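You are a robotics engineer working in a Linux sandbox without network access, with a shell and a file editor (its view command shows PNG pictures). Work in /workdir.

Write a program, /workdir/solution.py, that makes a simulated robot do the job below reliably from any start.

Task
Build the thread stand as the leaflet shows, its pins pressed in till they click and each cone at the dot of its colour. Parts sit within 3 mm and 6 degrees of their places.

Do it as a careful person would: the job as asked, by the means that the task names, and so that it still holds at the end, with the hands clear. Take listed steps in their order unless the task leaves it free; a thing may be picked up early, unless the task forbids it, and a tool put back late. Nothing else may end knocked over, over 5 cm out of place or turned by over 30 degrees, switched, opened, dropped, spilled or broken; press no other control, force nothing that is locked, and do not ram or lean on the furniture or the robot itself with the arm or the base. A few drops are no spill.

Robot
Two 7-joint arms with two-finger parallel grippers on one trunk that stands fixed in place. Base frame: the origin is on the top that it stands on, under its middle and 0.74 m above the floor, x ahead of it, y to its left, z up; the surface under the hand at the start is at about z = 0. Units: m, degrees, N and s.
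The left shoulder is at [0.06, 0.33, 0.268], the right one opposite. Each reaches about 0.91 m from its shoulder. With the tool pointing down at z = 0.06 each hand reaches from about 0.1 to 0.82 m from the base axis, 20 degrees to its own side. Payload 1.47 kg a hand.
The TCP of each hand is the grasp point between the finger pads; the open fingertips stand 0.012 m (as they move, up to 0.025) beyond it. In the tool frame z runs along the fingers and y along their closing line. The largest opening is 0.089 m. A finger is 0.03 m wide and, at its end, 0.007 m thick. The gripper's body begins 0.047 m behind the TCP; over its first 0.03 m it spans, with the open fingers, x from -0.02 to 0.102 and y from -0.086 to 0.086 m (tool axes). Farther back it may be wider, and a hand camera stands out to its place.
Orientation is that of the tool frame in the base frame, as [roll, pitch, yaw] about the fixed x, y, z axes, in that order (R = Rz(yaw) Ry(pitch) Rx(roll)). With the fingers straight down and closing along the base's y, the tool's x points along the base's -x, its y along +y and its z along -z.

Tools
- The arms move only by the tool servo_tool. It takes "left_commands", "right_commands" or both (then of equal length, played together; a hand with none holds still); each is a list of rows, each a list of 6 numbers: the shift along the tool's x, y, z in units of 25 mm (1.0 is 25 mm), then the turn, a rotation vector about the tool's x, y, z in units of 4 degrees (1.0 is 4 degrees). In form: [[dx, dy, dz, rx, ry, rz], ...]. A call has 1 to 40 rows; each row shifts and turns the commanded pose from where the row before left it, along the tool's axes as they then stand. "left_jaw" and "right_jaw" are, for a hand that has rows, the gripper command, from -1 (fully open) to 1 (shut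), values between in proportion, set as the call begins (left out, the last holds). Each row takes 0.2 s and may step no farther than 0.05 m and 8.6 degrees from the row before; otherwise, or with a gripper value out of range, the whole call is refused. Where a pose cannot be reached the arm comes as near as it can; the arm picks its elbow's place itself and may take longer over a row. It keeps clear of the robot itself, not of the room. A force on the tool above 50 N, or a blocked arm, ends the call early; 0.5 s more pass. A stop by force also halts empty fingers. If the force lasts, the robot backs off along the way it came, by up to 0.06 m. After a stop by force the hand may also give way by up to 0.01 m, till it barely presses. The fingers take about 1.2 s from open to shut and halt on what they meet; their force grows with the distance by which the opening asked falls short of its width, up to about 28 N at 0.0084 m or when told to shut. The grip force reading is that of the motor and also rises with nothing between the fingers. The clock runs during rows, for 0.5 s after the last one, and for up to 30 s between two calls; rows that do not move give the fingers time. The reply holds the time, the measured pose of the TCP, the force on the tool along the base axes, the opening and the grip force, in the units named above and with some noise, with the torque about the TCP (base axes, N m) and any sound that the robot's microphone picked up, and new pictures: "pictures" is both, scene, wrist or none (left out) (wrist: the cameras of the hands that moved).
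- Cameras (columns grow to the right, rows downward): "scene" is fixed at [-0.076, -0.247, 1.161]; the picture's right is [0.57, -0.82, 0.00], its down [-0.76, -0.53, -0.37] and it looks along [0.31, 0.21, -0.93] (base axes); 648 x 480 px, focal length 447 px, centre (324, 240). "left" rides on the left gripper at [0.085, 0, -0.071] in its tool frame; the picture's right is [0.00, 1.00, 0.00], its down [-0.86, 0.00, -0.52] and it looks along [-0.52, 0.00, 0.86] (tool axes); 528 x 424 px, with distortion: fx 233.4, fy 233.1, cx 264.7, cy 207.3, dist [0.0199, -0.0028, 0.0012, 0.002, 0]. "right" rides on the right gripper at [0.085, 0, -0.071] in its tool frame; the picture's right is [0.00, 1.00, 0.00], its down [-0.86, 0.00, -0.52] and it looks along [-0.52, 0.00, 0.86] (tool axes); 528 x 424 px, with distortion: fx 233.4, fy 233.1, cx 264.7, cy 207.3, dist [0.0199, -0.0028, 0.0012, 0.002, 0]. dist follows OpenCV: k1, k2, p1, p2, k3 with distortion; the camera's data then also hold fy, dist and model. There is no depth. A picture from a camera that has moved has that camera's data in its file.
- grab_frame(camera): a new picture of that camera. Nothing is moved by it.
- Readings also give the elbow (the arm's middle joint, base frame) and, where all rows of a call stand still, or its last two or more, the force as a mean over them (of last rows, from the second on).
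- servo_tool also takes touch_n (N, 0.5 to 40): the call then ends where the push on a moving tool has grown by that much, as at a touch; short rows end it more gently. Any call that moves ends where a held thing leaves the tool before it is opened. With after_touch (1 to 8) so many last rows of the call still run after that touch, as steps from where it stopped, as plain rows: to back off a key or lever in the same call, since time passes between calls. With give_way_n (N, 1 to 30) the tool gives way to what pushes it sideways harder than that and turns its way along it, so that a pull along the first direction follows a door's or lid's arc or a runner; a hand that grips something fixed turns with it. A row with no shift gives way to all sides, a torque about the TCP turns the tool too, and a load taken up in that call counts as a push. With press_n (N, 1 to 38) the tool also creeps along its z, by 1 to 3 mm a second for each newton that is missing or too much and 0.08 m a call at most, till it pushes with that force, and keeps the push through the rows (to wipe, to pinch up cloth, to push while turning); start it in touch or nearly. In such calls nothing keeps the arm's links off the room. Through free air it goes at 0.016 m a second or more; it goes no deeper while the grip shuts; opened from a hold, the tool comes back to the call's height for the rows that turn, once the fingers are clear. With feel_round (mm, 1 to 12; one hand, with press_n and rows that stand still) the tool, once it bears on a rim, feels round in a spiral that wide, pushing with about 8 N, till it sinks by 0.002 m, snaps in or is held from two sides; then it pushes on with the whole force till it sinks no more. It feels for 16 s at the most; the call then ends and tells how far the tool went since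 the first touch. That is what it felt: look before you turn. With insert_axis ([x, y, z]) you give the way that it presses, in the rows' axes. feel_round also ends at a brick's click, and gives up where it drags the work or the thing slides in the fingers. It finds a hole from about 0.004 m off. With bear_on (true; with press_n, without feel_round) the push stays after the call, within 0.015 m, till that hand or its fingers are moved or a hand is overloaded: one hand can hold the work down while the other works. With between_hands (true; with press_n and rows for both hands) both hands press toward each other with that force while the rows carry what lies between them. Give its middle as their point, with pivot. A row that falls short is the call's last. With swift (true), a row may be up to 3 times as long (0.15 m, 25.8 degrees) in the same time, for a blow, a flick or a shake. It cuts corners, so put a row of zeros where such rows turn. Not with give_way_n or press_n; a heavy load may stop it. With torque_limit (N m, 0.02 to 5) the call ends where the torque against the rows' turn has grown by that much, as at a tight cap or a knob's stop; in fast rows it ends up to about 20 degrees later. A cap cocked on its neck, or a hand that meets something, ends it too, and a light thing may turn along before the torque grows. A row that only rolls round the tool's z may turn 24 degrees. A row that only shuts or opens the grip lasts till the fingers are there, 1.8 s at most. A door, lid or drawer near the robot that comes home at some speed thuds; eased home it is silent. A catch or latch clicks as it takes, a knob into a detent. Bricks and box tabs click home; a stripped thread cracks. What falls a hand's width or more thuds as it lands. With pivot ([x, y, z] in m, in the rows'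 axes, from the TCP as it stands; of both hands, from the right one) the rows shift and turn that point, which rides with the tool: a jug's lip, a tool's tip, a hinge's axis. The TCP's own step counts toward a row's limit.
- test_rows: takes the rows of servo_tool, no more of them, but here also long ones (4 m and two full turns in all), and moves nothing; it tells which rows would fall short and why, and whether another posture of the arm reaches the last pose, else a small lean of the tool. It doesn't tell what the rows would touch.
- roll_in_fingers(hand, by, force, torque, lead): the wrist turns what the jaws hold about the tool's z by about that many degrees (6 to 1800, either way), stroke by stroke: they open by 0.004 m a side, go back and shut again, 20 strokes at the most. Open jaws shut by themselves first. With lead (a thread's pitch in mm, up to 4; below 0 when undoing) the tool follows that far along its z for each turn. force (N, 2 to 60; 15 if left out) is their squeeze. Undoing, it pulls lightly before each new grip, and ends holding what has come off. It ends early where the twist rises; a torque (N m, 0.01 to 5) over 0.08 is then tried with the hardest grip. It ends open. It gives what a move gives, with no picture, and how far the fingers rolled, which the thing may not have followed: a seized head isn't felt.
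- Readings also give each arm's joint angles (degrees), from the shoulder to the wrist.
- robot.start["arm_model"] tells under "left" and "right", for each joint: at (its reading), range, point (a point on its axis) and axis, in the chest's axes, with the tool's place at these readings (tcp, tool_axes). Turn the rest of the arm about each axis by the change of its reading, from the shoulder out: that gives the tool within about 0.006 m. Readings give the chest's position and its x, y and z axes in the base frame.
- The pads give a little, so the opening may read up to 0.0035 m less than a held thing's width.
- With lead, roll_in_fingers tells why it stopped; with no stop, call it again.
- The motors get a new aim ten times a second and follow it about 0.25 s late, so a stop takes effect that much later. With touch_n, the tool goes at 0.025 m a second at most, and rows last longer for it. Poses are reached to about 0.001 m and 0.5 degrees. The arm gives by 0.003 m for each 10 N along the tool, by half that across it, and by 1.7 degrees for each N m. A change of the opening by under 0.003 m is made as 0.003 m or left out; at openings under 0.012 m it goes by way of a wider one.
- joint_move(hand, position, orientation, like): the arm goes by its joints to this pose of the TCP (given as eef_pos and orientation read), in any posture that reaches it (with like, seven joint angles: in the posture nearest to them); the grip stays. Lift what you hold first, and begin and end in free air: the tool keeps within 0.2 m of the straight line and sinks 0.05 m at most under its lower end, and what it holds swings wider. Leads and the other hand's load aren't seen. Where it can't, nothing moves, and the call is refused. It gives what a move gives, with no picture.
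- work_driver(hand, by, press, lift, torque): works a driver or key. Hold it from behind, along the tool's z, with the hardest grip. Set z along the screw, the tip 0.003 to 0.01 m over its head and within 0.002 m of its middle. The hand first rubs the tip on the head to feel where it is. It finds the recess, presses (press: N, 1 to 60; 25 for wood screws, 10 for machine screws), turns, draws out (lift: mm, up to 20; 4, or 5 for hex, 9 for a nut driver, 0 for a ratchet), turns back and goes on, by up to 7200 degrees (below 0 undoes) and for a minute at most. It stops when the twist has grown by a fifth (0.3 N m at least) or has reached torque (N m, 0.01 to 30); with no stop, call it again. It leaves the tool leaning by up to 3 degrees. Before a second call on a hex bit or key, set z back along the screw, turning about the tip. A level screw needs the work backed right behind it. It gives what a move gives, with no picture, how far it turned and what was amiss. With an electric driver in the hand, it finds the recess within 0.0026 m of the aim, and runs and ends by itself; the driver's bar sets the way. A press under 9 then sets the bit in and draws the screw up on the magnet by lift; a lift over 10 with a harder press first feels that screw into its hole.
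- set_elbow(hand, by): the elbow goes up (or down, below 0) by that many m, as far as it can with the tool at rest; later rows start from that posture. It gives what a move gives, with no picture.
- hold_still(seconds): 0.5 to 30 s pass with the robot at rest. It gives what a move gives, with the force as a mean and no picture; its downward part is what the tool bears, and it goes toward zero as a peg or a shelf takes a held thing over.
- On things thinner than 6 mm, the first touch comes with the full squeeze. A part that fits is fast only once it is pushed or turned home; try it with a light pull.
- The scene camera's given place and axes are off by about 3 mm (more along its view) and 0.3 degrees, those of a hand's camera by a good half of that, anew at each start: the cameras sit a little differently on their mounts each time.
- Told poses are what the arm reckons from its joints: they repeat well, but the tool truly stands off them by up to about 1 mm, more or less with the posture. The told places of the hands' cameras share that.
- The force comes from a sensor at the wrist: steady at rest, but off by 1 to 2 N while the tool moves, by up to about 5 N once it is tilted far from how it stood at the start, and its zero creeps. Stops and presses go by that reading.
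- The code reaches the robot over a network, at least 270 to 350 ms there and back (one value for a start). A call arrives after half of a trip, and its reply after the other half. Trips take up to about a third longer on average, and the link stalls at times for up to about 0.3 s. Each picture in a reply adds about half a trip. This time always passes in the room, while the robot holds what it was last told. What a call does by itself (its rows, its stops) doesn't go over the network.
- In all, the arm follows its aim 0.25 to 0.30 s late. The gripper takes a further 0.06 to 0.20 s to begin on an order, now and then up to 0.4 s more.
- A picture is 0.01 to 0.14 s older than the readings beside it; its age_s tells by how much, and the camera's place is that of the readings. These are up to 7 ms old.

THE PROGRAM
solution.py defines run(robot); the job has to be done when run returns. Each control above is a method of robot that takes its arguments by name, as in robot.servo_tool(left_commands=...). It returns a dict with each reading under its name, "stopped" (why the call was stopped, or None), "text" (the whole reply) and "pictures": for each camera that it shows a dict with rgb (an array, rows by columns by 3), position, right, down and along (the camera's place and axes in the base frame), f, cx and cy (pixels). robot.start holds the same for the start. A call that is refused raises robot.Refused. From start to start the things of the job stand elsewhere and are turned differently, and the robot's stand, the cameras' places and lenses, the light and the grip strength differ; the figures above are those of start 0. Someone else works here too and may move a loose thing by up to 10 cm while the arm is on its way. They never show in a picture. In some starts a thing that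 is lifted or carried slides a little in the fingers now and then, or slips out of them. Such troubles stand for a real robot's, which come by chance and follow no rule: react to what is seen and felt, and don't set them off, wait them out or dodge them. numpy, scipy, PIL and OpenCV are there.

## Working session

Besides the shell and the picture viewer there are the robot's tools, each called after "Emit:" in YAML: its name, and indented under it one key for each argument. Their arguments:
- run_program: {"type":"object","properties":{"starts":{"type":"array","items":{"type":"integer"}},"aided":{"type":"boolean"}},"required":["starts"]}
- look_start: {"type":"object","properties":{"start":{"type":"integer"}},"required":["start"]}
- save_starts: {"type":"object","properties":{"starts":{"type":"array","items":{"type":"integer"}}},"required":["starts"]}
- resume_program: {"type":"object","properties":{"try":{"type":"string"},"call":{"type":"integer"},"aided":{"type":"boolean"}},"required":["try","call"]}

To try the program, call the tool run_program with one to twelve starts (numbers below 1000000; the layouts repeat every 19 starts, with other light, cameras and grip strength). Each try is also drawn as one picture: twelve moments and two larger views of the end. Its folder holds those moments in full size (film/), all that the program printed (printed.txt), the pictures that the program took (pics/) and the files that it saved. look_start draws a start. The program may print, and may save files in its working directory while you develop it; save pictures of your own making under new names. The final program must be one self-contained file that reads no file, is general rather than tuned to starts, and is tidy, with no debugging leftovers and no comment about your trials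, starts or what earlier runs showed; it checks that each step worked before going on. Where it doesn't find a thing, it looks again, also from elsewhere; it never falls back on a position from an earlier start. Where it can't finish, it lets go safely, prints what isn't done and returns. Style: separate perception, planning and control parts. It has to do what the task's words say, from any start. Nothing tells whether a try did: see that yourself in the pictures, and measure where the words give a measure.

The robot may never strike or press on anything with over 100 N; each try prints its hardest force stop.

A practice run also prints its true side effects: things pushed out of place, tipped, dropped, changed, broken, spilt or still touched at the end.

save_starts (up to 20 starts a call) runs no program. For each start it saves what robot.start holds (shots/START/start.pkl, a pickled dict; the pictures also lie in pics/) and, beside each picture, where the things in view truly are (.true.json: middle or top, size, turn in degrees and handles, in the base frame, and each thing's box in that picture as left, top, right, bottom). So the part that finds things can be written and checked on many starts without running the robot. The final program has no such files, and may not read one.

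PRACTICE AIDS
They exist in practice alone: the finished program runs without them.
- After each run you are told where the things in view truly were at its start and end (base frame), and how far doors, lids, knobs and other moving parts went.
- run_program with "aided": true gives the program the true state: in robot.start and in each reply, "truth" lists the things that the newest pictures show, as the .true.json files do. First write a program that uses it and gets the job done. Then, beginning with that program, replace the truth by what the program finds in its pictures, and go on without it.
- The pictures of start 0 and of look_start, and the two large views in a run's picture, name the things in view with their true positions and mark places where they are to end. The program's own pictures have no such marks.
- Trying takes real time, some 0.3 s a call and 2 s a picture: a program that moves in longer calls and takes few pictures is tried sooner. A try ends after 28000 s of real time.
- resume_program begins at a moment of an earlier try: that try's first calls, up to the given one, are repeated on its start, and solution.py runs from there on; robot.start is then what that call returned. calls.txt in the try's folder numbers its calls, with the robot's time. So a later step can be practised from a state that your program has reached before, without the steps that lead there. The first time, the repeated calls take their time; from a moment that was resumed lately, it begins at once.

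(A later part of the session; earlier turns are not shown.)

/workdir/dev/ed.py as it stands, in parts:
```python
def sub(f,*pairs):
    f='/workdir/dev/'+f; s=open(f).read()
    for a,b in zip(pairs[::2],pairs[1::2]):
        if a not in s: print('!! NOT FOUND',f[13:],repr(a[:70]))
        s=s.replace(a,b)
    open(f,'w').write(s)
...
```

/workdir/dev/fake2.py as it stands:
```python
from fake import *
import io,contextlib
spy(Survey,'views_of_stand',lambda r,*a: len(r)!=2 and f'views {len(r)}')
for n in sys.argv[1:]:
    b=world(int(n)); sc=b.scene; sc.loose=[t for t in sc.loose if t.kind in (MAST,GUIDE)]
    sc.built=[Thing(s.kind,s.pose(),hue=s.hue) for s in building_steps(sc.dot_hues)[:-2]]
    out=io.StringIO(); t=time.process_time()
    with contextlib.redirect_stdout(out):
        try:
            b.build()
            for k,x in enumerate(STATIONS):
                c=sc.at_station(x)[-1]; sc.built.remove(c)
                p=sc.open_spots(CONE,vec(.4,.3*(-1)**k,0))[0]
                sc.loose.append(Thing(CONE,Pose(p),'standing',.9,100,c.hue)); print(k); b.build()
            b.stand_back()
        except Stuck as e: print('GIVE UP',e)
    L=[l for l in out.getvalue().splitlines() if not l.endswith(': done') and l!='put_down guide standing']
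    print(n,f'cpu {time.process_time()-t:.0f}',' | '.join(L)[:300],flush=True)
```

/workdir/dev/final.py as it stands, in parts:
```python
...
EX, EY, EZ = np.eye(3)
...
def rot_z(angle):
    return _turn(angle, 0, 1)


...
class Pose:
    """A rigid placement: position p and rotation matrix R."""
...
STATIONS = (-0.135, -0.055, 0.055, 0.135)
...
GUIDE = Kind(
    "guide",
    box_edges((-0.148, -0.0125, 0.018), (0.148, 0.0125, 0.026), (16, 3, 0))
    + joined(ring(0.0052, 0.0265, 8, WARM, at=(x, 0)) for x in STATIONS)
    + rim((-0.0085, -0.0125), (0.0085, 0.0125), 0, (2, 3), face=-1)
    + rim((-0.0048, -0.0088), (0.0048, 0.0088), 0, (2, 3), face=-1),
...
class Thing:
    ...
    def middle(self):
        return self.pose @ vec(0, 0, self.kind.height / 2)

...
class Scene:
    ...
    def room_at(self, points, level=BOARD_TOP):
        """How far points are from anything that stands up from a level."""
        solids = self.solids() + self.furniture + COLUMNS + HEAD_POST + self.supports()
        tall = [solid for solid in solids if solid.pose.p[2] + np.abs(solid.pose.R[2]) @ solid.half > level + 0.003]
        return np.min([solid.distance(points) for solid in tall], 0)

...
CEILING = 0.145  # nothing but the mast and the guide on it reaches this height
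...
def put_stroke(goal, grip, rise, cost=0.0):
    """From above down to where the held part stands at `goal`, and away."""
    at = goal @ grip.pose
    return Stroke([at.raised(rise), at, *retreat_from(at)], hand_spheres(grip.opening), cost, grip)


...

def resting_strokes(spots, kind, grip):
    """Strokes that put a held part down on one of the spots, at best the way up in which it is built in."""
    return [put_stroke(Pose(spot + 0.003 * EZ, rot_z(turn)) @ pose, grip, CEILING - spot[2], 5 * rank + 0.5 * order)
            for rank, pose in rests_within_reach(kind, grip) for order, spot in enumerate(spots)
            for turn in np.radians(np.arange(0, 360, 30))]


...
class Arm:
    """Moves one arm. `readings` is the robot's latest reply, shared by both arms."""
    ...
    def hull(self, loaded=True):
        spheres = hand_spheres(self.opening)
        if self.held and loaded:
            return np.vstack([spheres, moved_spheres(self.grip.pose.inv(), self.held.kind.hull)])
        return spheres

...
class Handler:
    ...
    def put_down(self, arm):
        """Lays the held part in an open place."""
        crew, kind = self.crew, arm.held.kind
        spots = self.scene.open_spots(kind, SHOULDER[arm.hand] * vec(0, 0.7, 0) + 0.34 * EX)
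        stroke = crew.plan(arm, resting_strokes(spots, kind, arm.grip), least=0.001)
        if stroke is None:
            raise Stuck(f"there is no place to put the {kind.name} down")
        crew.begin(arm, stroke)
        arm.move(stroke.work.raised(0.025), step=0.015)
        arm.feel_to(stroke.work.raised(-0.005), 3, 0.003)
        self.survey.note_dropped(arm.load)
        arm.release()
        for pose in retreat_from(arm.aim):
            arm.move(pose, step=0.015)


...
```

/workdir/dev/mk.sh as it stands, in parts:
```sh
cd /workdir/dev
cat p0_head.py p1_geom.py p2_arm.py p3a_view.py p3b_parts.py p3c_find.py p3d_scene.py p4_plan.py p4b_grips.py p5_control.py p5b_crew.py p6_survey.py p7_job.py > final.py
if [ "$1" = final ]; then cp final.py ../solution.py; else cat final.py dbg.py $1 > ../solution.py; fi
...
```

Emit:
run_program:
  starts: [202,203,204,205,206,207,208,209]
  aided: true

```text
start 202: the program ran to its end; ended at 1062 s after 495 calls; force stops 0; side effects: none; picture: runs/032_start202/film.png
truly, at the start (base frame, m): thread stand base middle [0.274, -0.051, 0.024], turned -164.0 degrees; felt pad middle [0.195, 0.37, 0.013], turned -90.0 degrees; cone holder middle [0.392, 0.494, 0.02], turned -148.0 degrees; felt pad middle [0.195, 0.26, 0.013], turned -90.0 degrees; cone holder middle [0.37, 0.348, 0.029], turned -90.0 degrees; green overlocking cone middle [0.288, -0.365, 0.064], turned 8.0 degrees; felt pad middle [0.283, 0.37, 0.013], turned -90.0 degrees; cone holder middle [0.37, 0.281, 0.029], turned -90.0 degrees; red overlocking cone middle [0.215, -0.261, 0.064], turned -89.0 degrees; felt pad middle [0.283, 0.26, 0.013], turned -90.0 degrees; cone holder middle [0.37, 0.214, 0.029], turned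 -90.0 degrees; yellow overlocking cone middle [0.356, -0.259, 0.064], turned -151.0 degrees; guide mast middle [0.441, -0.327, 0.109], turned -89.0 degrees; thread guide middle [0.318, -0.45, 0.023], turned 1.0 degrees; spool pin middle [0.45, 0.415, 0.057], turned -90.0 degrees; spool pin middle [0.45, 0.348, 0.057], turned -90.0 degrees
truly, at the end (base frame, m): thread stand base middle [0.274, -0.051, 0.024], turned -164.0 degrees; felt pad middle [0.223, -0.072, 0.021], turned 148.0 degrees; blue overlocking cone middle [0.405, -0.02, 0.08], turned -84.0 degrees; felt pad middle [0.329, -0.041, 0.021], turned -93.0 degrees; green overlocking cone middle [0.328, -0.043, 0.08], turned 43.0 degrees; felt pad middle [0.146, -0.094, 0.021], turned -173.0 degrees; red overlocking cone middle [0.223, -0.071, 0.08], turned -33.0 degrees; felt pad middle [0.406, -0.019, 0.021], turned -155.0 degrees; yellow overlocking cone middle [0.146, -0.093, 0.08], turned -115.0 degrees; guide mast middle [0.276, -0.056, 0.117], turned 16.0 degrees; thread guide middle [0.276, -0.056, 0.214], turned 16.0 degrees; thread stand leaflet middle [0.595, 0.388, 0.133], turned -91.0 degrees; pin board middle [0.313, 0.315, 0.019], turned -90.0 degrees; cone board middle [0.316, -0.349, 0.02], turned -89.0 degrees
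felt pad 4: the felt pad is not between the fingers
INJECT mast cone 3
A cone has left its place.
The thread stand is built. cpu 81

start 203: the program ran to its end; ended at 1218 s after 564 calls; force stops 0; side effects: none; picture: runs/032_start203/film.png
truly, at the start (base frame, m): thread stand base middle [0.31, -0.17, 0.024], turned -90.0 degrees; felt pad middle [0.245, 0.22, 0.013], turned -90.0 degrees; cone holder middle [0.421, 0.351, 0.02], turned -51.0 degrees; blue overlocking cone middle [0.099, -0.497, 0.055], turned -132.0 degrees; felt pad middle [0.245, 0.11, 0.013], turned -90.0 degrees; cone holder middle [0.42, 0.198, 0.029], turned -90.0 degrees; green overlocking cone middle [0.325, -0.52, 0.064], turned 3.0 degrees; felt pad middle [0.333, 0.22, 0.013], turned -90.0 degrees; cone holder middle [0.42, 0.131, 0.029], turned -90.0 degrees; red overlocking cone middle [0.227, -0.401, 0.064], turned -68.0 degrees; felt pad middle [0.333, 0.11, 0.013], turned -90.0 degrees; cone holder middle [0.42, 0.064, 0.029], turned -90.0 degrees; yellow overlocking cone middle [0.349, -0.416, 0.064], turned -148.0 degrees; guide mast middle [0.49, -0.485, 0.109], turned -90.0 degrees; thread guide middle [0.365, -0.606, 0.023], turned 0.0 degrees; spool pin middle [0.5, 0.265, 0.057], turned -90.0 degrees
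truly, at the end (base frame, m): thread stand base middle [0.31, -0.17, 0.024], turned -90.0 degrees; felt pad middle [0.316, -0.305, 0.021], turned -27.0 degrees; blue overlocking cone middle [0.316, -0.035, 0.08], turned -42.0 degrees; felt pad middle [0.316, -0.115, 0.021], turned -140.0 degrees; green overlocking cone middle [0.315, -0.115, 0.08], turned 52.0 degrees; felt pad middle [0.316, -0.225, 0.021], turned -141.0 degrees; red overlocking cone middle [0.316, -0.225, 0.08], turned -18.0 degrees; felt pad middle [0.316, -0.034, 0.021], turned -128.0 degrees; yellow overlocking cone middle [0.316, -0.305, 0.08], turned -138.0 degrees; guide mast middle [0.316, -0.17, 0.117], turned -89.0 degrees; thread guide middle [0.315, -0.17, 0.214], turned 90.0 degrees; thread stand leaflet middle [0.64, 0.225, 0.133], turned -90.0 degrees; pin board middle [0.364, 0.164, 0.019], turned -90.0 degrees
felt pad 4: the felt pad has slipped out of the left hand
INJECT holder cone holder 3
A cone holder has left its place.
The thread stand is built. cpu 104

start 204: the program ran to its end; ended at 1126 s after 522 calls; force stops 0; side effects: none; picture: runs/032_start204/film.png
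truly, at the start (base frame, m): thread stand base middle [0.252, -0.008, 0.024], turned 133.0 degrees; felt pad middle [0.245, 0.37, 0.013], turned -90.0 degrees; cone holder middle [0.484, 0.498, 0.02], turned 126.0 degrees; blue overlocking cone middle [0.237, -0.389, 0.064], turned 17.0 degrees; felt pad middle [0.245, 0.26, 0.013], turned -90.0 degrees; cone holder middle [0.42, 0.348, 0.029], turned -90.0 degrees; green overlocking cone middle [0.335, -0.375, 0.064], turned 46.0 degrees; felt pad middle [0.333, 0.37, 0.013], turned -90.0 degrees; cone holder middle [0.42, 0.281, 0.029], turned -90.0 degrees; red overlocking cone middle [0.252, -0.259, 0.064], turned -87.0 degrees; felt pad middle [0.333, 0.26, 0.013], turned -90.0 degrees; cone holder middle [0.42, 0.214, 0.029], turned -90.0 degrees; yellow overlocking cone middle [0.346, -0.277, 0.064], turned 74.0 degrees; guide mast middle [0.481, -0.315, 0.109], turned -87.0 degrees; thread guide middle [0.266, -0.468, 0.022], turned 12.0 degrees; spool pin middle [0.5, 0.415, 0.057], turned -90.0 degrees
truly, at the end (base frame, m): thread stand base middle [0.252, -0.008, 0.024], turned 133.0 degrees; felt pad middle [0.21, 0.028, 0.021], turned -178.0 degrees; blue overlocking cone middle [0.341, -0.11, 0.08], turned 110.0 degrees; felt pad middle [0.285, -0.052, 0.021], turned -76.0 degrees; green overlocking cone middle [0.285, -0.053, 0.08], turned 79.0 degrees; felt pad middle [0.155, 0.086, 0.021], turned -136.0 degrees; red overlocking cone middle [0.211, 0.028, 0.08], turned -35.0 degrees; felt pad middle [0.34, -0.111, 0.021], turned -53.0 degrees; yellow overlocking cone middle [0.155, 0.088, 0.08], turned 167.0 degrees; guide mast middle [0.248, -0.012, 0.117], turned -47.0 degrees; thread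 guide middle [0.248, -0.012, 0.214], turned 133.0 degrees; thread stand leaflet middle [0.643, 0.355, 0.133], turned -90.0 degrees; pin board middle [0.365, 0.315, 0.019], turned -90.0 degrees; cone board middle [0.357, -0.343, 0.02], turned -87.0 degrees
INJECT pad felt pad 1
A felt pad has left its place.
felt pad 1: the fingers did not close on the felt pad
The thread stand is built. cpu 102

start 205: the program ran to its end; ended at 1084 s after 510 calls; force stops 0; side effects: none; picture: runs/032_start205/film.png
truly, at the start (base frame, m): thread stand base middle [0.293, 0.103, 0.024], turned 171.0 degrees; felt pad middle [0.245, 0.52, 0.013], turned -90.0 degrees; cone holder middle [0.461, 0.662, 0.02], turned 76.0 degrees; blue overlocking cone middle [0.091, -0.181, 0.055], turned 112.0 degrees; felt pad middle [0.245, 0.41, 0.013], turned -90.0 degrees; cone holder middle [0.42, 0.498, 0.029], turned -90.0 degrees; green overlocking cone middle [0.375, -0.215, 0.064], turned -90.0 degrees; felt pad middle [0.333, 0.52, 0.013], turned -90.0 degrees; cone holder middle [0.42, 0.431, 0.029], turned -90.0 degrees; red overlocking cone middle [0.18, -0.002, 0.022], turned 84.0 degrees; felt pad middle [0.333, 0.41, 0.013], turned -90.0 degrees; cone holder middle [0.42, 0.364, 0.029], turned -90.0 degrees; yellow overlocking cone middle [0.395, -0.095, 0.064], turned 131.0 degrees; guide mast middle [0.49, -0.185, 0.109], turned -90.0 degrees; thread guide middle [0.365, -0.306, 0.023], turned 0.0 degrees; spool pin middle [0.5, 0.565, 0.057], turned -90.0 degrees
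truly, at the end (base frame, m): thread stand base middle [0.293, 0.103, 0.024], turned 171.0 degrees; felt pad middle [0.238, 0.105, 0.021], turned -161.0 degrees; blue overlocking cone middle [0.425, 0.078, 0.08], turned -156.0 degrees; felt pad middle [0.346, 0.088, 0.021], turned -139.0 degrees; green overlocking cone middle [0.347, 0.088, 0.08], turned -38.0 degrees; felt pad middle [0.159, 0.118, 0.021], turned -156.0 degrees; red overlocking cone middle [0.239, 0.105, 0.08], turned 131.0 degrees; felt pad middle [0.425, 0.077, 0.021], turned -119.0 degrees; yellow overlocking cone middle [0.159, 0.116, 0.08], turned 83.0 degrees; guide mast middle [0.292, 0.097, 0.117], turned 171.0 degrees; thread guide middle [0.292, 0.097, 0.214], turned -9.0 degrees; pin board middle [0.364, 0.465, 0.019], turned -90.0 degrees
felt pad 3: the felt pad is not between the fingers
INJECT mast cone 2
A cone has left its place.
The thread stand is built. cpu 84

start 206: the program ran to its end; ended at 1356 s after 620 calls; force stops 0; side effects: none; picture: runs/032_start206/film.png
truly, at the start (base frame, m): thread stand base middle [0.26, -0.172, 0.024], turned 85.0 degrees; felt pad middle [0.245, 0.22, 0.013], turned -90.0 degrees; cone holder middle [0.47, 0.386, 0.02], turned 67.0 degrees; blue overlocking cone middle [0.231, -0.529, 0.064], turned 43.0 degrees; felt pad middle [0.245, 0.11, 0.013], turned -90.0 degrees; cone holder middle [0.42, 0.198, 0.029], turned -90.0 degrees; green overlocking cone middle [0.347, -0.536, 0.064], turned 89.0 degrees; felt pad middle [0.333, 0.22, 0.013], turned -90.0 degrees; cone holder middle [0.42, 0.131, 0.029], turned -90.0 degrees; red overlocking cone middle [0.23, -0.419, 0.064], turned -79.0 degrees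; felt pad middle [0.333, 0.11, 0.013], turned -90.0 degrees; cone holder middle [0.42, 0.064, 0.029], turned -90.0 degrees; yellow overlocking cone middle [0.339, -0.403, 0.064], turned 25.0 degrees; guide mast middle [0.49, -0.485, 0.109], turned -90.0 degrees; thread guide middle [0.365, -0.606, 0.023], turned 0.0 degrees; spool pin middle [0.5, 0.265, 0.057], turned -90.0 degrees
truly, at the end (base frame, m): thread stand base middle [0.26, -0.172, 0.024], turned 85.0 degrees; felt pad middle [0.259, -0.117, 0.021], turned 174.0 degrees; blue overlocking cone middle [0.242, -0.307, 0.08], turned 109.0 degrees; felt pad middle [0.242, -0.307, 0.021], turned -145.0 degrees; green overlocking cone middle [0.249, -0.226, 0.08], turned 133.0 degrees; felt pad middle [0.266, -0.037, 0.021], turned -126.0 degrees; red overlocking cone middle [0.259, -0.116, 0.08], turned -34.0 degrees; felt pad middle [0.249, -0.228, 0.021], turned -164.0 degrees; yellow overlocking cone middle [0.266, -0.038, 0.08], turned 89.0 degrees; guide mast middle [0.254, -0.172, 0.117], turned -95.0 degrees; thread guide middle [0.254, -0.172, 0.214], turned 85.0 degrees; thread stand leaflet middle [0.651, 0.22, 0.133], turned -90.0 degrees; pin board middle [0.363, 0.165, 0.019], turned -90.0 degrees
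INJECT guide cone 4
guide: the guide has slipped out of the right hand
A cone has left its place.
The thread stand is built. cpu 129

start 207: the program ran to its end; ended at 1839 s after 812 calls; force stops 0; side effects: none; picture: runs/032_start207/film.png
truly, at the start (base frame, m): thread stand base middle [0.318, -0.128, 0.024], turned 16.0 degrees; felt pad middle [0.245, 0.217, 0.013], turned -90.0 degrees; cone holder middle [0.435, 0.395, 0.02], turned -145.0 degrees; blue overlocking cone middle [0.258, -0.547, 0.064], turned -50.0 degrees; felt pad middle [0.245, 0.107, 0.013], turned -90.0 degrees; cone holder middle [0.42, 0.196, 0.029], turned -90.0 degrees; green overlocking cone middle [0.371, -0.514, 0.064], turned -88.0 degrees; felt pad middle [0.333, 0.218, 0.013], turned -90.0 degrees; cone holder middle [0.42, 0.129, 0.029], turned -90.0 degrees; red overlocking cone middle [0.257, -0.419, 0.064], turned -88.0 degrees; felt pad middle [0.333, 0.108, 0.013], turned -90.0 degrees; cone holder middle [0.42, 0.062, 0.029], turned -90.0 degrees; yellow overlocking cone middle [0.406, -0.415, 0.064], turned -175.0 degrees; guide mast middle [0.484, -0.48, 0.109], turned -88.0 degrees; thread guide middle [0.365, -0.606, 0.023], turned 2.0 degrees; spool pin middle [0.499, 0.264, 0.057], turned -90.0 degrees
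truly, at the end (base frame, m): thread stand base middle [0.318, -0.128, 0.024], turned 16.0 degrees; felt pad middle [0.447, -0.085, 0.021], turned 6.0 degrees; blue overlocking cone middle [0.186, -0.158, 0.08], turned 5.0 degrees; felt pad middle [0.186, -0.158, 0.021], turned 164.0 degrees; green overlocking cone middle [0.263, -0.138, 0.08], turned -32.0 degrees; felt pad middle [0.37, -0.107, 0.021], turned -144.0 degrees; red overlocking cone middle [0.369, -0.107, 0.08], turned -12.0 degrees; felt pad middle [0.264, -0.136, 0.021], turned -139.0 degrees; yellow overlocking cone middle [0.447, -0.085, 0.08], turned -139.0 degrees; guide mast middle [0.317, -0.122, 0.117], turned 16.0 degrees; thread guide middle [0.45, -0.21, 0.059], turned 150.0 degrees; thread stand leaflet middle [0.64, 0.225, 0.133], turned -90.0 degrees; pin board middle [0.365, 0.162, 0.019], turned -90.0 degrees; cone board middle [0.36, -0.505, 0.02], turned -88.0 degrees
guide: the guide is not between the fingers
guide: the fingers did not close on the guide
guide: the fingers did not close on the guide
Giving up: 10 attempts at the guide have failed. Not done: guide. cpu 241

start 208: the program ran to its end; ended at 1133 s after 550 calls; force stops 0; side effects: none; picture: runs/032_start208/film.png
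truly, at the start (base frame, m): thread stand base middle [0.26, -0.12, 0.024], turned -90.0 degrees; felt pad middle [0.195, 0.27, 0.013], turned -90.0 degrees; cone holder middle [0.37, 0.315, 0.029], turned -90.0 degrees; blue overlocking cone middle [0.215, -0.453, 0.064], turned 165.0 degrees; felt pad middle [0.195, 0.16, 0.013], turned -90.0 degrees; cone holder middle [0.37, 0.248, 0.029], turned -90.0 degrees; green overlocking cone middle [0.321, -0.488, 0.064], turned -124.0 degrees; felt pad middle [0.283, 0.27, 0.013], turned -90.0 degrees; cone holder middle [0.397, 0.416, 0.02], turned 154.0 degrees; red overlocking cone middle [0.215, -0.365, 0.064], turned -90.0 degrees; felt pad middle [0.283, 0.16, 0.013], turned -90.0 degrees; cone holder middle [0.37, 0.114, 0.029], turned -90.0 degrees; yellow overlocking cone middle [0.286, -0.334, 0.064], turned -1.0 degrees; guide mast middle [0.44, -0.435, 0.109], turned -90.0 degrees; thread guide middle [0.315, -0.556, 0.023], turned 0.0 degrees; spool pin middle [0.45, 0.315, 0.057], turned -90.0 degrees
truly, at the end (base frame, m): thread stand base middle [0.26, -0.12, 0.024], turned -90.0 degrees; felt pad middle [0.266, -0.255, 0.021], turned 25.0 degrees; blue overlocking cone middle [0.267, 0.015, 0.08], turned -145.0 degrees; felt pad middle [0.266, -0.066, 0.021], turned -141.0 degrees; green overlocking cone middle [0.266, -0.065, 0.08], turned -54.0 degrees; felt pad middle [0.265, -0.174, 0.021], turned 99.0 degrees; red overlocking cone middle [0.267, -0.175, 0.08], turned 20.0 degrees; felt pad middle [0.266, 0.014, 0.021], turned -60.0 degrees; yellow overlocking cone middle [0.266, -0.255, 0.08], turned 9.0 degrees; guide mast middle [0.266, -0.12, 0.117], turned -90.0 degrees; thread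 guide middle [0.266, -0.12, 0.214], turned 90.0 degrees; thread stand leaflet middle [0.59, 0.275, 0.133], turned -90.0 degrees; pin board middle [0.314, 0.215, 0.019], turned -90.0 degrees; cone board middle [0.315, -0.455, 0.02], turned -90.0 degrees
cone holder 3: the cone holder is not between the fingers
INJECT guide cone 3
A cone has left its place.
The thread stand is built. cpu 93

start 209: the program ran to its end; ended at 1873 s after 802 calls; force stops 0; side effects: none; picture: runs/032_start209/film.png
truly, at the start (base frame, m): thread stand base middle [0.245, -0.028, 0.024], turned -18.0 degrees; felt pad middle [0.245, 0.32, 0.013], turned -90.0 degrees; cone holder middle [0.42, 0.365, 0.029], turned -90.0 degrees; felt pad middle [0.245, 0.21, 0.013], turned -90.0 degrees; cone holder middle [0.42, 0.298, 0.029], turned -90.0 degrees; green overlocking cone middle [0.375, -0.415, 0.064], turned -90.0 degrees; felt pad middle [0.333, 0.32, 0.013], turned -90.0 degrees; cone holder middle [0.474, 0.454, 0.02], turned -111.0 degrees; red overlocking cone middle [0.265, -0.315, 0.064], turned -90.0 degrees; felt pad middle [0.333, 0.21, 0.013], turned -90.0 degrees; cone holder middle [0.42, 0.164, 0.029], turned -90.0 degrees; yellow overlocking cone middle [0.378, -0.345, 0.064], turned 93.0 degrees; guide mast middle [0.49, -0.385, 0.109], turned -90.0 degrees; thread guide middle [0.266, -0.526, 0.022], turned 18.0 degrees; spool pin middle [0.5, 0.365, 0.057], turned -90.0 degrees; spool pin middle [0.5, 0.298, 0.057], turned -90.0 degrees
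truly, at the end (base frame, m): thread stand base middle [0.245, -0.027, 0.024], turned -19.0 degrees; blue overlocking cone middle [0.118, 0.021, 0.08], turned -23.0 degrees; felt pad middle [0.118, 0.02, 0.021], turned 121.0 degrees; green overlocking cone middle [0.194, -0.004, 0.08], turned -27.0 degrees; felt pad middle [0.299, -0.039, 0.021], turned -128.0 degrees; red overlocking cone middle [0.299, -0.039, 0.08], turned -27.0 degrees; felt pad middle [0.195, -0.004, 0.021], turned -121.0 degrees; yellow overlocking cone middle [0.375, -0.065, 0.08], turned 73.0 degrees; guide mast middle [0.247, -0.021, 0.117], turned -18.0 degrees; thread guide middle [0.403, -0.106, 0.053], turned -180.0 degrees; spool pin middle [0.119, 0.021, 0.066], turned 58.0 degrees; cone board middle [0.365, -0.405, 0.02], turned -90.0 degrees; thread stand leaflet middle [0.652, 0.312, 0.133], turned -90.0 degrees; pin board middle [0.365, 0.265, 0.019], turned -90.0 degrees
guide: the fingers did not close on the guide
guide: the fingers did not close on the guide
guide: the fingers did not close on the guide
Giving up: 10 attempts at the guide have failed. Not done: guide. cpu 228
```

```bash
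cd /workdir; cp dev/final031.py solution.py; for s in 207 209; do echo == $s; awk '/INJECT/{f=1} f' runs/032_start$s/trace.txt | awk '/left its place/{g=1} g' | grep -v "sight_base\|begin \|feel_to" | cut -c1-170 | head -60; done
```

```text
== 207
A cone has left its place.
   . #495 sight_built cone 2v d[ 0.3  1.7 -7.1] tilt 0.2 s0.32/114
   . #523 spot cone/st [ 259.2 -547.3   64.2] s0.87/53
   . #525 sight guide/st [ 316.9 -121.9  215. ] s0.84/55 d [ 0.7 -0.7  1. ] up1.00 TRUE[ 0.1 -0.1 -1. ] t0
   . #526 sight guide/st [ 317.2 -121.9  215.2] s0.83/110 d [ 0.3 -0.   0.3] up1.00 TRUE[-0.2 -0.1 -1.2] t0
   . #527 take guide/st [ 317.6 -122.1  214.6] s0.75/38 d [ 0.4 -0.2 -0.6]
   . #528 close_on right w0.025 g26.7 lean 0 hold [ 0.  0. 24.] play 0.018
   . #529 take_off ok
   . #537 put_down [ 451.4 -210.1   39.2]
   . #563 spot guide/on [363.1  15.8  15.9] s0.55/104
   . #565 sight cone/st [ 259.1 -546.9   65.1] s0.96/82 d [-0.1  0.4  0.9] up1.00 TRUE[-1.1 -0.1 -1.1] t0
   . #566 sight cone/st [ 259.3 -546.9   65.2] s0.92/164 d [0.2 0.  0.1] up1.00 TRUE[-1.3 -0.1 -1.2] t0
   . #567 take cone/st [ 259.5 -546.8   65.3] s0.89/82 d [0.2 0.1 0.1]
   . #568 close_on right w0.0422 g26.0 lean 0 hold [ 0.  0. 82.] play 0.018
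   . #573 sight_top [-0.  0.  0.]
   . #575 refit_held cone d[ 0.4  0.2 -0. ] r[ 0.  -0.1 -0. ] foot[0.  0.3 0. ] s0.81/219 TRUE[ 0.  -1.5 -1.3] t0
   . #582 sight_built cone 2v d[-0.7  1.7  1.1] tilt 1.0 s0.93/164 TRUE[-0.3  0.1 -0. ] t0
   . #582 sight_built cone 2v d[-0.7  1.7  1.1] tilt 1.0 s0.93/164 TRUE[-0.3  0.1 -0. ] t0
   . #582 sight_built cone 2v d[-0.5 -0.3  0.7] tilt 0.2 s0.93/137 TRUE[-0.3 -1.7  0. ] t0
   . #582 sight_built cone 2v d[-0.   0.5  0.2] tilt 0.2 s0.90/132 TRUE[-0.1 -0.8  0. ] t0
   . #582 sight_built cone 2v d[ 0.5  0.4 -0.1] tilt 0.6 s0.92/27 TRUE[ 1.  -0.6 -0. ] t0
cone 1: done
   . #585 sight guide/on [363.1  13.5  15.9] s0.79/32 d [ 0.  -2.3  0. ] up0.05
   . #586 sight guide/on [363.1  13.4  15.9] s0.62/64 d [ 0.  -0.1 -0. ] up0.04
   . #587 take guide/on [363.1  13.5  16. ] s0.50/20 d [-0.   0.1  0.1]
guide: the fingers did not close on the guide
   . #595 spot guide/on [312.2 -56.   12.5] s0.57/91
   . #597 sight guide/on [311.4 -57.4  12.5] s0.29/66 d [-0.8 -1.4  0. ] up0.11
guide: a guide is not where it was
   . #604 spot guide/on [401.8  13.4  13.6] s0.72/61
   . #607 sight guide/on [401.9  12.5  13.5] s0.57/32 d [ 0.1 -0.9 -0.1] up0.17
   . #608 sight guide/on [402.2  12.1  13.3] s0.50/58 d [ 0.3 -0.5 -0.2] up0.17
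   . #609 take guide/on [402.3  11.6  13.3] s0.58/18 d [ 0.1 -0.4 -0.1]
guide: the fingers did not close on the guide
   . #617 spot guide/on [529.8 160.2  14.1] s0.58/85
guide: neither hand can get at the guide
   . #621 spot guide/on [529.8 160.2  14.1] s0.00/85
   . #625 spot guide/on [529.8 160.2  14.1] s0.00/85
   . #629 spot guide/on [529.8 160.2  14.1] s0.00/85
   . #633 spot guide/on [529.8 160.2  14.1] s0.00/85
   . #638 spot guide/on [529.8 160.2  14.1] s0.00/85
   . #643 spot guide/on [529.8 160.2  14.1] s0.00/85
   . #737 spot guide/up [ 111.9 -822.6   13.5] s0.60/58
   . #739 sight guide/up [ 113.4 -824.9   13.5] s0.53/58 d [ 1.5 -2.3  0. ] up-1.00
   . #740 sight guide/up [ 113.9 -825.4   13.5] s0.50/116 d [ 0.5 -0.5 -0. ] up-1.00
   . #741 take guide/up [ 108.7 -827.1   11.3] s0.58/48 d [-5.2 -1.7 -2.2]
guide: the guide is not between the fingers
   . #747 spot guide/up [  71.8 -822.5   13.5] s0.60/58
   . #750 sight guide/up [  70.4 -824.5   13.5] s0.55/58 d [-1.4 -2.  -0. ] up-1.00
   . #751 sight guide/up [  71.6 -825.3   13.5] s0.49/116 d [ 1.2 -0.8  0. ] up-1.00
   . #752 take guide/up [  71.3 -825.4   13.4] s0.57/45 d [-0.3 -0.2 -0.1]
guide: the fingers did not close on the guide
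   . #759 spot guide/up [  76.1 -821.6   13.5] s0.55/74
   . #761 sight guide/up [  76.3 -824.1   13.5] s0.55/47 d [ 0.2 -2.5  0. ] up-1.00
   . #762 sight guide/up [  75.3 -824.4   13.5] s0.52/92 d [-1.  -0.3  0. ] up-1.00
guide: the guide lies otherwise than it seemed from afar
   . #766 sight guide/up [  76.2 -822.9   13.5] s0.54/47 d [ 0.9  1.5 -0. ] up-1.00
   . #767 sight guide/up [  81.5 -824.    16.3] s0.41/92 d [ 5.3 -1.1  2.8] up-1.00
   . #768 take guide/up [  80.1 -823.9   15.8] s0.25/42 d [-1.5  0.2 -0.5]
guide: the guide is not between the fingers
== 209
A cone has left its place.
   . #498 sight_built cone 2v d[  0.2   1.4 -10.8] tilt 1.7 s0.40/116
   . #511 spot cone/ly [ 465.5 -283.4   31.5] s0.55/59
   . #514 sight guide/st [246.7 -21.7 214.6] s0.88/55 d [ 0.7 -0.4  0.6] up1.00 TRUE[ 0.3 -0.3 -0.6] t0
   . #515 sight guide/st [246.6 -21.6 214.9] s0.86/110 d [-0.   0.2  0.3] up1.00 TRUE[ 0.4 -0.4 -0.9] t0
   . #516 take guide/st [247.1 -21.8 214.6] s0.78/37 d [ 0.5 -0.3 -0.3]
   . #517 close_on right w0.0248 g28.2 lean 0 hold [ 0.  0. 24.] play 0.018
   . #518 take_off ok
   . #526 put_down [ 447.6 -119.8   37.9]
   . #556 sight cone/ly [ 466.4 -284.5   31.9] s0.19/68 d [ 1.  -1.   0.4] up-0.12
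cone 4: a cone is not where it was
   . #560 spot cone/st [ 377.3 -344.4   64.9] s0.89/89
   . #562 sight cone/st [ 378.3 -343.6   65. ] s0.78/82 d [1.  0.8 0.1] up1.00 TRUE[-0.3 -1.4 -1. ] t0
   . #563 sight cone/st [ 378.6 -343.7   65.4] s0.80/164 d [ 0.2 -0.1  0.4] up1.00 TRUE[-0.6 -1.3 -1.4] t0
   . #564 take cone/st [ 378.6 -343.7   65.4] s0.79/82 d [ 0.1 -0.1  0.1]
   . #565 close_on right w0.0424 g27.1 lean 0 hold [ 0.  0. 82.] play 0.018
   . #571 post_watcher [-294.6   -0.4  170.3]
   . #573 sight_top [0. 0. 0.]
   . #577 refit_held cone d[-1.  -0.3  0.2] r[-0.1 -0.7  0. ] foot[-0.8 -1.8 -0.2] s0.81/306 TRUE[ 0.2 -0.  -0.8] t1
cone 4: it does not go all the way down
   . #588 post_watcher [-225.     0.1  130.2]
   . #590 sight_top [ 0. -0.  0.]
   . #594 refit_held cone d[ 1.7 -0.2 -0.2] r[ 0.9 -7.6  0.1] foot[-9.2 -0.3  1.1] s0.77/223 TRUE[-0.9 -0.7 -1.4] t8
   . #601 sight_built cone 2v d[0.7 0.6 0.1] tilt 0.3 s0.85/164 TRUE[-0.4 -0.5 -0. ] t0
   . #601 sight_built cone 2v d[0. 0. 0.] tilt 0.0 s0.00/0 TRUE[-1.6 -0.8  0. ] t0
   . #601 sight_built cone 2v d[-0.  -0.4  0.1] tilt 0.4 s0.98/9 TRUE[-1.4 -0.2 -0. ] t0
   . #601 sight_built cone 2v d[-0.8 -0.2 -1.1] tilt 0.0 s0.90/92 TRUE[-0.6 -0.1 -0. ] t0
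   . #601 sight_built cone 2v d[0.7 0.6 0.1] tilt 0.3 s0.85/164 TRUE[-0.4 -0.5 -0. ] t0
cone 4: done
   . #614 spot guide/on [261.6  43.3  12.5] s0.59/84
   . #618 sight guide/on [261.2  39.7  12.9] s0.41/66 d [-0.4 -3.6  0.4] up0.06
   . #622 shove guide/on [261.2  39.7  12.9] s0.00/84
   . #630 spot guide/on [261.2  39.7  12.9] s0.00/84
   . #634 spot guide/on [261.2  39.7  12.9] s0.00/84
   . #638 spot guide/on [261.2  39.7  12.9] s0.00/84
   . #642 spot guide/on [ 388.1 -270.3   21.5] s0.60/49
   . #644 sight guide/on [ 388.3 -271.3   21.5] s0.68/32 d [ 0.1 -1.  -0. ] up-0.28
   . #645 sight guide/on [ 388.3 -271.1   21.5] s0.56/64 d [0.1 0.2 0. ] up-0.28
   . #646 take guide/on [ 388.4 -270.8   21.4] s0.59/22 d [ 0.1  0.3 -0.1]
guide: the fingers did not close on the guide
   . #654 spot guide/on [ 388.3 -271.1   21.5] s0.00/49
   . #658 spot guide/on [ 388.3 -271.1   21.5] s0.00/49
   . #662 spot guide/on [ 388.3 -271.1   21.5] s0.00/49
   . #666 spot guide/on [ 388.3 -271.1   21.5] s0.00/49
   . #670 spot guide/on [ 388.3 -271.1   21.5] s0.00/49
   . #674 spot guide/on [ 350.3 -546.2   12.5] s0.64/64
   . #676 sight guide/on [ 350.3 -543.5   12.5] s0.46/20 d [0.  2.6 0. ] up0.12
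   . #677 sight guide/on [ 350.3 -543.5   12.5] s0.44/38 d [-0.  0. -0.] up0.12
   . #678 take guide/on [ 350.3 -543.1   12.5] s0.34/18 d [-0.   0.4 -0. ]
guide: the fingers did not close on the guide
   . #686 spot guide/on [ 359.1 -551.2   12.5] s0.68/63
   . #688 sight guide/on [ 359.1 -551.1   12.5] s0.70/24 d [0.  0.1 0. ] up-0.00
   . #689 sight guide/on [ 359.3 -551.5   12.5] s0.57/46 d [ 0.1 -0.3  0. ] up-0.00
   . #690 take guide/on [ 359.3 -552.5   12.4] s0.57/22 d [ 0.  -1.  -0.1]
guide: the fingers did not close on the guide
   . #698 spot guide/on [ 358.1 -551.7   12.5] s0.56/63
   . #700 sight guide/on [ 358.1 -551.3   12.6] s0.69/32 d [0.  0.3 0.1] up0.00
   . #701 sight guide/on [ 358.1 -551.4   12.5] s0.67/64 d [ 0.  -0.  -0.1] up-0.00
   . #702 take guide/on [ 358.1 -552.4   12.4] s0.52/22 d [ 0.  -1.  -0.1]
guide: the fingers did not close on the guide
```

```bash
cd /workdir; for s in 202 203 204 205 206 207 208 209; do echo == $s; grep -A9 "views_of_stand" runs/032_start$s/trace.txt | grep "views_of_stand\|sight_built" | cut -c1-100 | sed 's/d\[.*tilt//; s/TRUE.*//' | tr -s ' ' | tr '\n' ' ' | sed 's/sight_built//g; s/ \. / /g'; echo; done; python3 - <<'E'
import cv2,numpy as np,glob
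ims=[]
for s in (207,209):
    f=sorted(glob.glob(f'/workdir/runs/032_start{s}/film/*.png'))[-1]; ims.append(cv2.imread(f)); print(f,ims[-1].shape)
cv2.imwrite('/workdir/view/a.png',np.hstack(ims))
E
```

```text
== 202
 #419 views_of_stand 2  #419  cone 2v 0.3 s0.92/166   #419  cone 2v 0.1 s0.91/166   #419  cone 2v 4.5 s0.28/166  #491 views_of_stand 2  #491  cone 2v 0.2 s0.92/166   #491  cone 2v 0.2 s0.89/166   #491  cone 2v 0.1 s0.90/166  
== 203
 #380 views_of_stand 2  #380  cone holder 2v 0.6 s0.79/103   #380  cone holder 2v 0.3 s0.75/102   #380  cone holder 2v 1.5 s0.28/102  #562 views_of_stand 2  #562  cone 2v 0.5 s0.90/166   #562  cone 2v 0.2 s0.87/166   #562  cone 2v 0.4 s0.87/166  
== 204
 #194 views_of_stand 2  #194  felt pad 2v 0.7 s0.08/85  #194  felt pad 2v 2.0 s0.81/83   #520 views_of_stand 2  #520  cone 2v 0.2 s0.81/154   #520  cone 2v 0.3 s0.77/168   #520  cone 2v 0.7 s0.79/165  
== 205
 #433 views_of_stand 2  #433  cone 2v 0.0 s0.94/166   #433  cone 2v 3.1 s0.24/166  #433  cone 2v 0.1 s0.91/166   #509 views_of_stand 2  #509  cone 2v 0.1 s0.94/166   #509  cone 2v 0.5 s0.90/166   #509  cone 2v 0.3 s0.91/166  
== 206
 #462 views_of_stand 2  #462  cone 2v 0.2 s0.92/158   #462  cone 2v 0.1 s0.89/166   #462  cone 2v 0.2 s0.88/166   #618 views_of_stand 2  #618  cone 2v 0.1 s0.92/155   #618  cone 2v 0.1 s0.88/166   #618  cone 2v 0.2 s0.87/166  
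== 207
 #491 views_of_stand 2  #491  cone 2v 7.7 s0.26/141  #491  cone 2v 0.5 s0.89/166   #491  cone 2v 0.7 s0.90/166  
== 208
 #444 views_of_stand 2  #444  cone 2v 0.1 s0.92/166   #444  cone 2v 0.1 s0.88/166   #444  cone 2v 3.5 s0.35/166  #548 views_of_stand 2  #548  cone 2v 0.1 s0.91/166   #548  cone 2v 0.1 s0.88/166   #548  cone 2v 0.1 s0.88/166  
== 209
 #493 views_of_stand 2  #493  cone 2v 0.2 s0.93/166   #493  cone 2v 0.1 s0.91/165   #493  cone 2v 0.1 s0.89/168  
/workdir/runs/032_start207/film/11_1839s.png (400, 640, 3)
/workdir/runs/032_start209/film/11_1873s.png (400, 640, 3)
```

View /workdir/view/a.png

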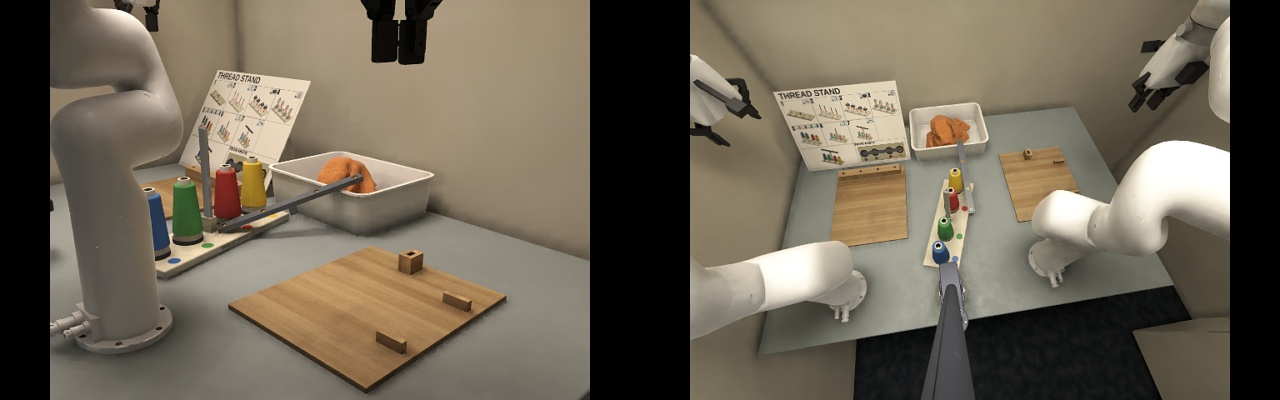

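```bash
cd /workdir/dev; python3 - <<'E'
from ed import *
sub('p4b_grips.py',
'''def resting_strokes(spots, kind, grip):
    """Strokes that put a held part down on one of the spots, at best the way up in which it is built in."""
    return [put_stroke(Pose(spot + 0.003 * EZ, rot_z(turn)) @ pose, grip, CEILING - spot[2], 5 * rank + 0.5 * order)
            for rank, pose in rests_within_reach(kind, grip) for order, spot in enumerate(spots)
            for turn in np.radians(np.arange(0, 360, 30))]
''',
'''def resting_strokes(spots, kind, grip, room_at):
    """Strokes that put a held part down on one of the spots, at best the way up in which it is built in.

    All of the part has to come down clear of the things around."""
    strokes, lifts = [], np.outer([0, 0.04, 0.08], EZ)[:, None]
    for (rank, pose), (order, spot), turn in itertools.product(rests_within_reach(kind, grip), enumerate(spots),
                                                               np.radians(np.arange(0, 360, 30))):
        goal = Pose(spot + 0.003 * EZ, rot_z(turn)) @ pose
        room = (room_at(goal @ kind.hull[:, :3] + lifts) - kind.hull[:, 3]).min()
        if room > 0:
            strokes.append(put_stroke(goal, grip, CEILING - spot[2], 5 * rank + order / 2 + 150 * max(0.03 - room, 0)))
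    return strokes
''')
sub('p7_job.py','resting_strokes(spots, kind, arm.grip), least','resting_strokes(spots, kind, arm.grip, self.scene.room_at), least')
E
cat p0_head.py p1_geom.py p2_arm.py p3a_view.py p3b_parts.py p3c_find.py p3d_scene.py p4_plan.py p4b_grips.py p5_control.py p5b_crew.py p6_survey.py p7_job.py > final.py; awk 'length>120' final.py; grep -n "def distance" -A12 p1_geom.py
python3 - <<'E'
s=open('fake2.py').read()
s=s.replace("for n in sys.argv[1:]:","""_r0=Arm.release
def _r1(a):
    t=a.load; _r0(a)
    if t.kind is GUIDE and t.middle[2]<.1:
        print(f'{t.middle[:2]*1e3} y{np.degrees(t.pose.yaw):.0f} room {1e3*(sc.room_at(t.pose@GUIDE.hull[:,:3]+np.outer([0,.04,.08],EZ)[:,None])-GUIDE.hull[:,3]).min():.0f}')
Arm.release=_r1
for n in sys.argv[1:]:""").replace("enumerate(STATIONS)","list(enumerate(STATIONS))[int(n)%2::2]")
open('fake2.py','w').write(s)
E
(timeout 400 python3 fake2.py 0 1 2 3 4 5 6 7 8 9 > /tmp/a.txt 2>&1 &  timeout 400 python3 fake2.py 10 11 12 13 14 15 16 17 18 > /tmp/b.txt 2>&1; wait); cat /tmp/a.txt /tmp/b.txt; cat stress.py
```

```text
126:    def distance(self, points):
127-        local = np.abs((points - self.pose.p) @ self.pose.R) - self.half
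128-        flat = local[:, :2] + self.corner
129-        side = np.hypot(*np.maximum(flat, 0).T) + np.minimum(flat.max(1), 0) - self.corner
130-        return (np.hypot(np.maximum(side, 0), np.maximum(local[:, 2], 0))
131-                + np.minimum(np.maximum(side, local[:, 2]), 0))
132-
133-    def moved(self, pose):
134-        return Solid(pose @ self.pose, self.half, self.corner)
135-
136-
137-def block(low, high):
138-    low, high = vec(*low), vec(*high)
Traceback (most recent call last):
  File "/workdir/dev/fake2.py", line 20, in <module>
    sc.loose.append(Thing(CONE,Pose(p),'standing',.9,100,c.hue)); print(k); b.build()
                                                                            ~~~~~~~^^
  File "/workdir/dev/final.py", line 2754, in build
    self.carry_out(self.steps_left()[0])
    ~~~~~~~~~~~~~~^^^^^^^^^^^^^^^^^^^^^^
  File "/workdir/dev/final.py", line 2770, in carry_out
    arm = self.handler.fetch(step)
  File "/workdir/dev/final.py", line 2534, in fetch
    self.put_down(arm)
    ~~~~~~~~~~~~~^^^^^
  File "/workdir/dev/fake.py", line 76, in g
    r=f(*a,**k); m=show(r,*a)
  File "/workdir/dev/final.py", line 2715, in put_down
    stroke = crew.plan(arm, resting_strokes(spots, kind, arm.grip, self.scene.room_at), least=0.001)
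                            ~~~~~~~~~~~~~~~^^^^^^^^^^^^^^^^^^^^^^^^^^^^^^^^^^^^^^^^^^^
  File "/workdir/dev/final.py", line 1969, in resting_strokes
    room = (room_at(goal @ kind.hull[:, :3] + lifts) - kind.hull[:, 3]).min()
            ~~~~~~~^^^^^^^^^^^^^^^^^^^^^^^^^^^^^^^^^
  File "/workdir/dev/final.py", line 1210, in room_at
    return np.min([solid.distance(points) for solid in tall], 0)
                   ~~~~~~~~~~~~~~^^^^^^^^
  File "/workdir/dev/final.py", line 134, in distance
    side = np.hypot(*np.maximum(flat, 0).T) + np.minimum(flat.max(1), 0) - self.corner
           ~~~~~~~~~~~~~~~~~~~~~~~~~~~~~~~~~^~~~~~~~~~~~~~~~~~~~~~~~~~~~
ValueError: operands could not be broadcast together with shapes (2,3) (3,3) 
Traceback (most recent call last):
  File "/workdir/dev/fake2.py", line 20, in <module>
    sc.loose.append(Thing(CONE,Pose(p),'standing',.9,100,c.hue)); print(k); b.build()
                                                                            ~~~~~~~^^
  File "/workdir/dev/final.py", line 2754, in build
    self.carry_out(self.steps_left()[0])
    ~~~~~~~~~~~~~~^^^^^^^^^^^^^^^^^^^^^^
  File "/workdir/dev/final.py", line 2770, in carry_out
    arm = self.handler.fetch(step)
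  File "/workdir/dev/final.py", line 2534, in fetch
    self.put_down(arm)
    ~~~~~~~~~~~~~^^^^^
  File "/workdir/dev/fake.py", line 76, in g
    r=f(*a,**k); m=show(r,*a)
  File "/workdir/dev/final.py", line 2715, in put_down
    stroke = crew.plan(arm, resting_strokes(spots, kind, arm.grip, self.scene.room_at), least=0.001)
                            ~~~~~~~~~~~~~~~^^^^^^^^^^^^^^^^^^^^^^^^^^^^^^^^^^^^^^^^^^^
  File "/workdir/dev/final.py", line 1969, in resting_strokes
    room = (room_at(goal @ kind.hull[:, :3] + lifts) - kind.hull[:, 3]).min()
            ~~~~~~~^^^^^^^^^^^^^^^^^^^^^^^^^^^^^^^^^
  File "/workdir/dev/final.py", line 1210, in room_at
    return np.min([solid.distance(points) for solid in tall], 0)
                   ~~~~~~~~~~~~~~^^^^^^^^
  File "/workdir/dev/final.py", line 134, in distance
    side = np.hypot(*np.maximum(flat, 0).T) + np.minimum(flat.max(1), 0) - self.corner
           ~~~~~~~~~~~~~~~~~~~~~~~~~~~~~~~~~^~~~~~~~~~~~~~~~~~~~~~~~~~~~
ValueError: operands could not be broadcast together with shapes (2,3) (3,3) 
from fake import *
import sys
seed=int(sys.argv[1]); N=int(sys.argv[2]); only=sys.argv[3:] 
def case(k):
    rng=np.random.default_rng(k); n=int(rng.integers(19)); b=world(n); sc=b.scene
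    steps=building_steps(sc.dot_hues); i=int(rng.choice(len(steps),p=np.array([3]*4+[1]*4+[1.5]*4+[1.5]*4+[6,6])/40))
    for st in steps[:i+1]:
        t=sc.at_hand(st.kind,st.hue)[0]; sc.loose.remove(t)
        if st is not steps[i]: sc.built.append(replace(t,pose=st.pose(),rest='standing'))
    st=steps[i]; src=t.middle
    sc.loose=[u for u in sc.loose if u.kind is not st.kind]
    for _ in range(500):
        rest=rng.choice(list(st.kind.rests)); p=src+rng.uniform()*(sc.base.p-src)+rng.normal(size=3)*.05; p[2]=0
        if p[0]<.1: continue
        p[2]=sc.level_at(p); th=Thing(st.kind,Pose(p,rot_z(rng.uniform(0,7)))@st.kind.rests[rest],rest,.9,100,st.hue)
        core=th.pose@st.kind.hull[:,:3]
        if min((s.distance(core)-.85*st.kind.hull[:,3]).min() for s in sc.solids()+sc.furniture+COLUMNS+HEAD_POST+[s for s in sc.supports()[1:] if s.pose.p[2]+s.half[2]>p[2]+.001])>0: break
    sc.loose.append(th); return b,st,th,n
if __name__=='__main__':
  for k in (map(int,only) if only else range(seed,seed+N)):
    b,st,th,n=case(k); d=f'{k} L{n} {st} {th.rest} {th.middle}'; ok,L,t=build(b,[st])
    L=[l.split(': ',1)[-1] for l in L]; L=[l for j,l in enumerate(L) if l not in L[:j]]
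    print('OK ' if ok else 'BAD',d,f'{t:.0f}s',' | '.join(L)[:200],flush=True)
```

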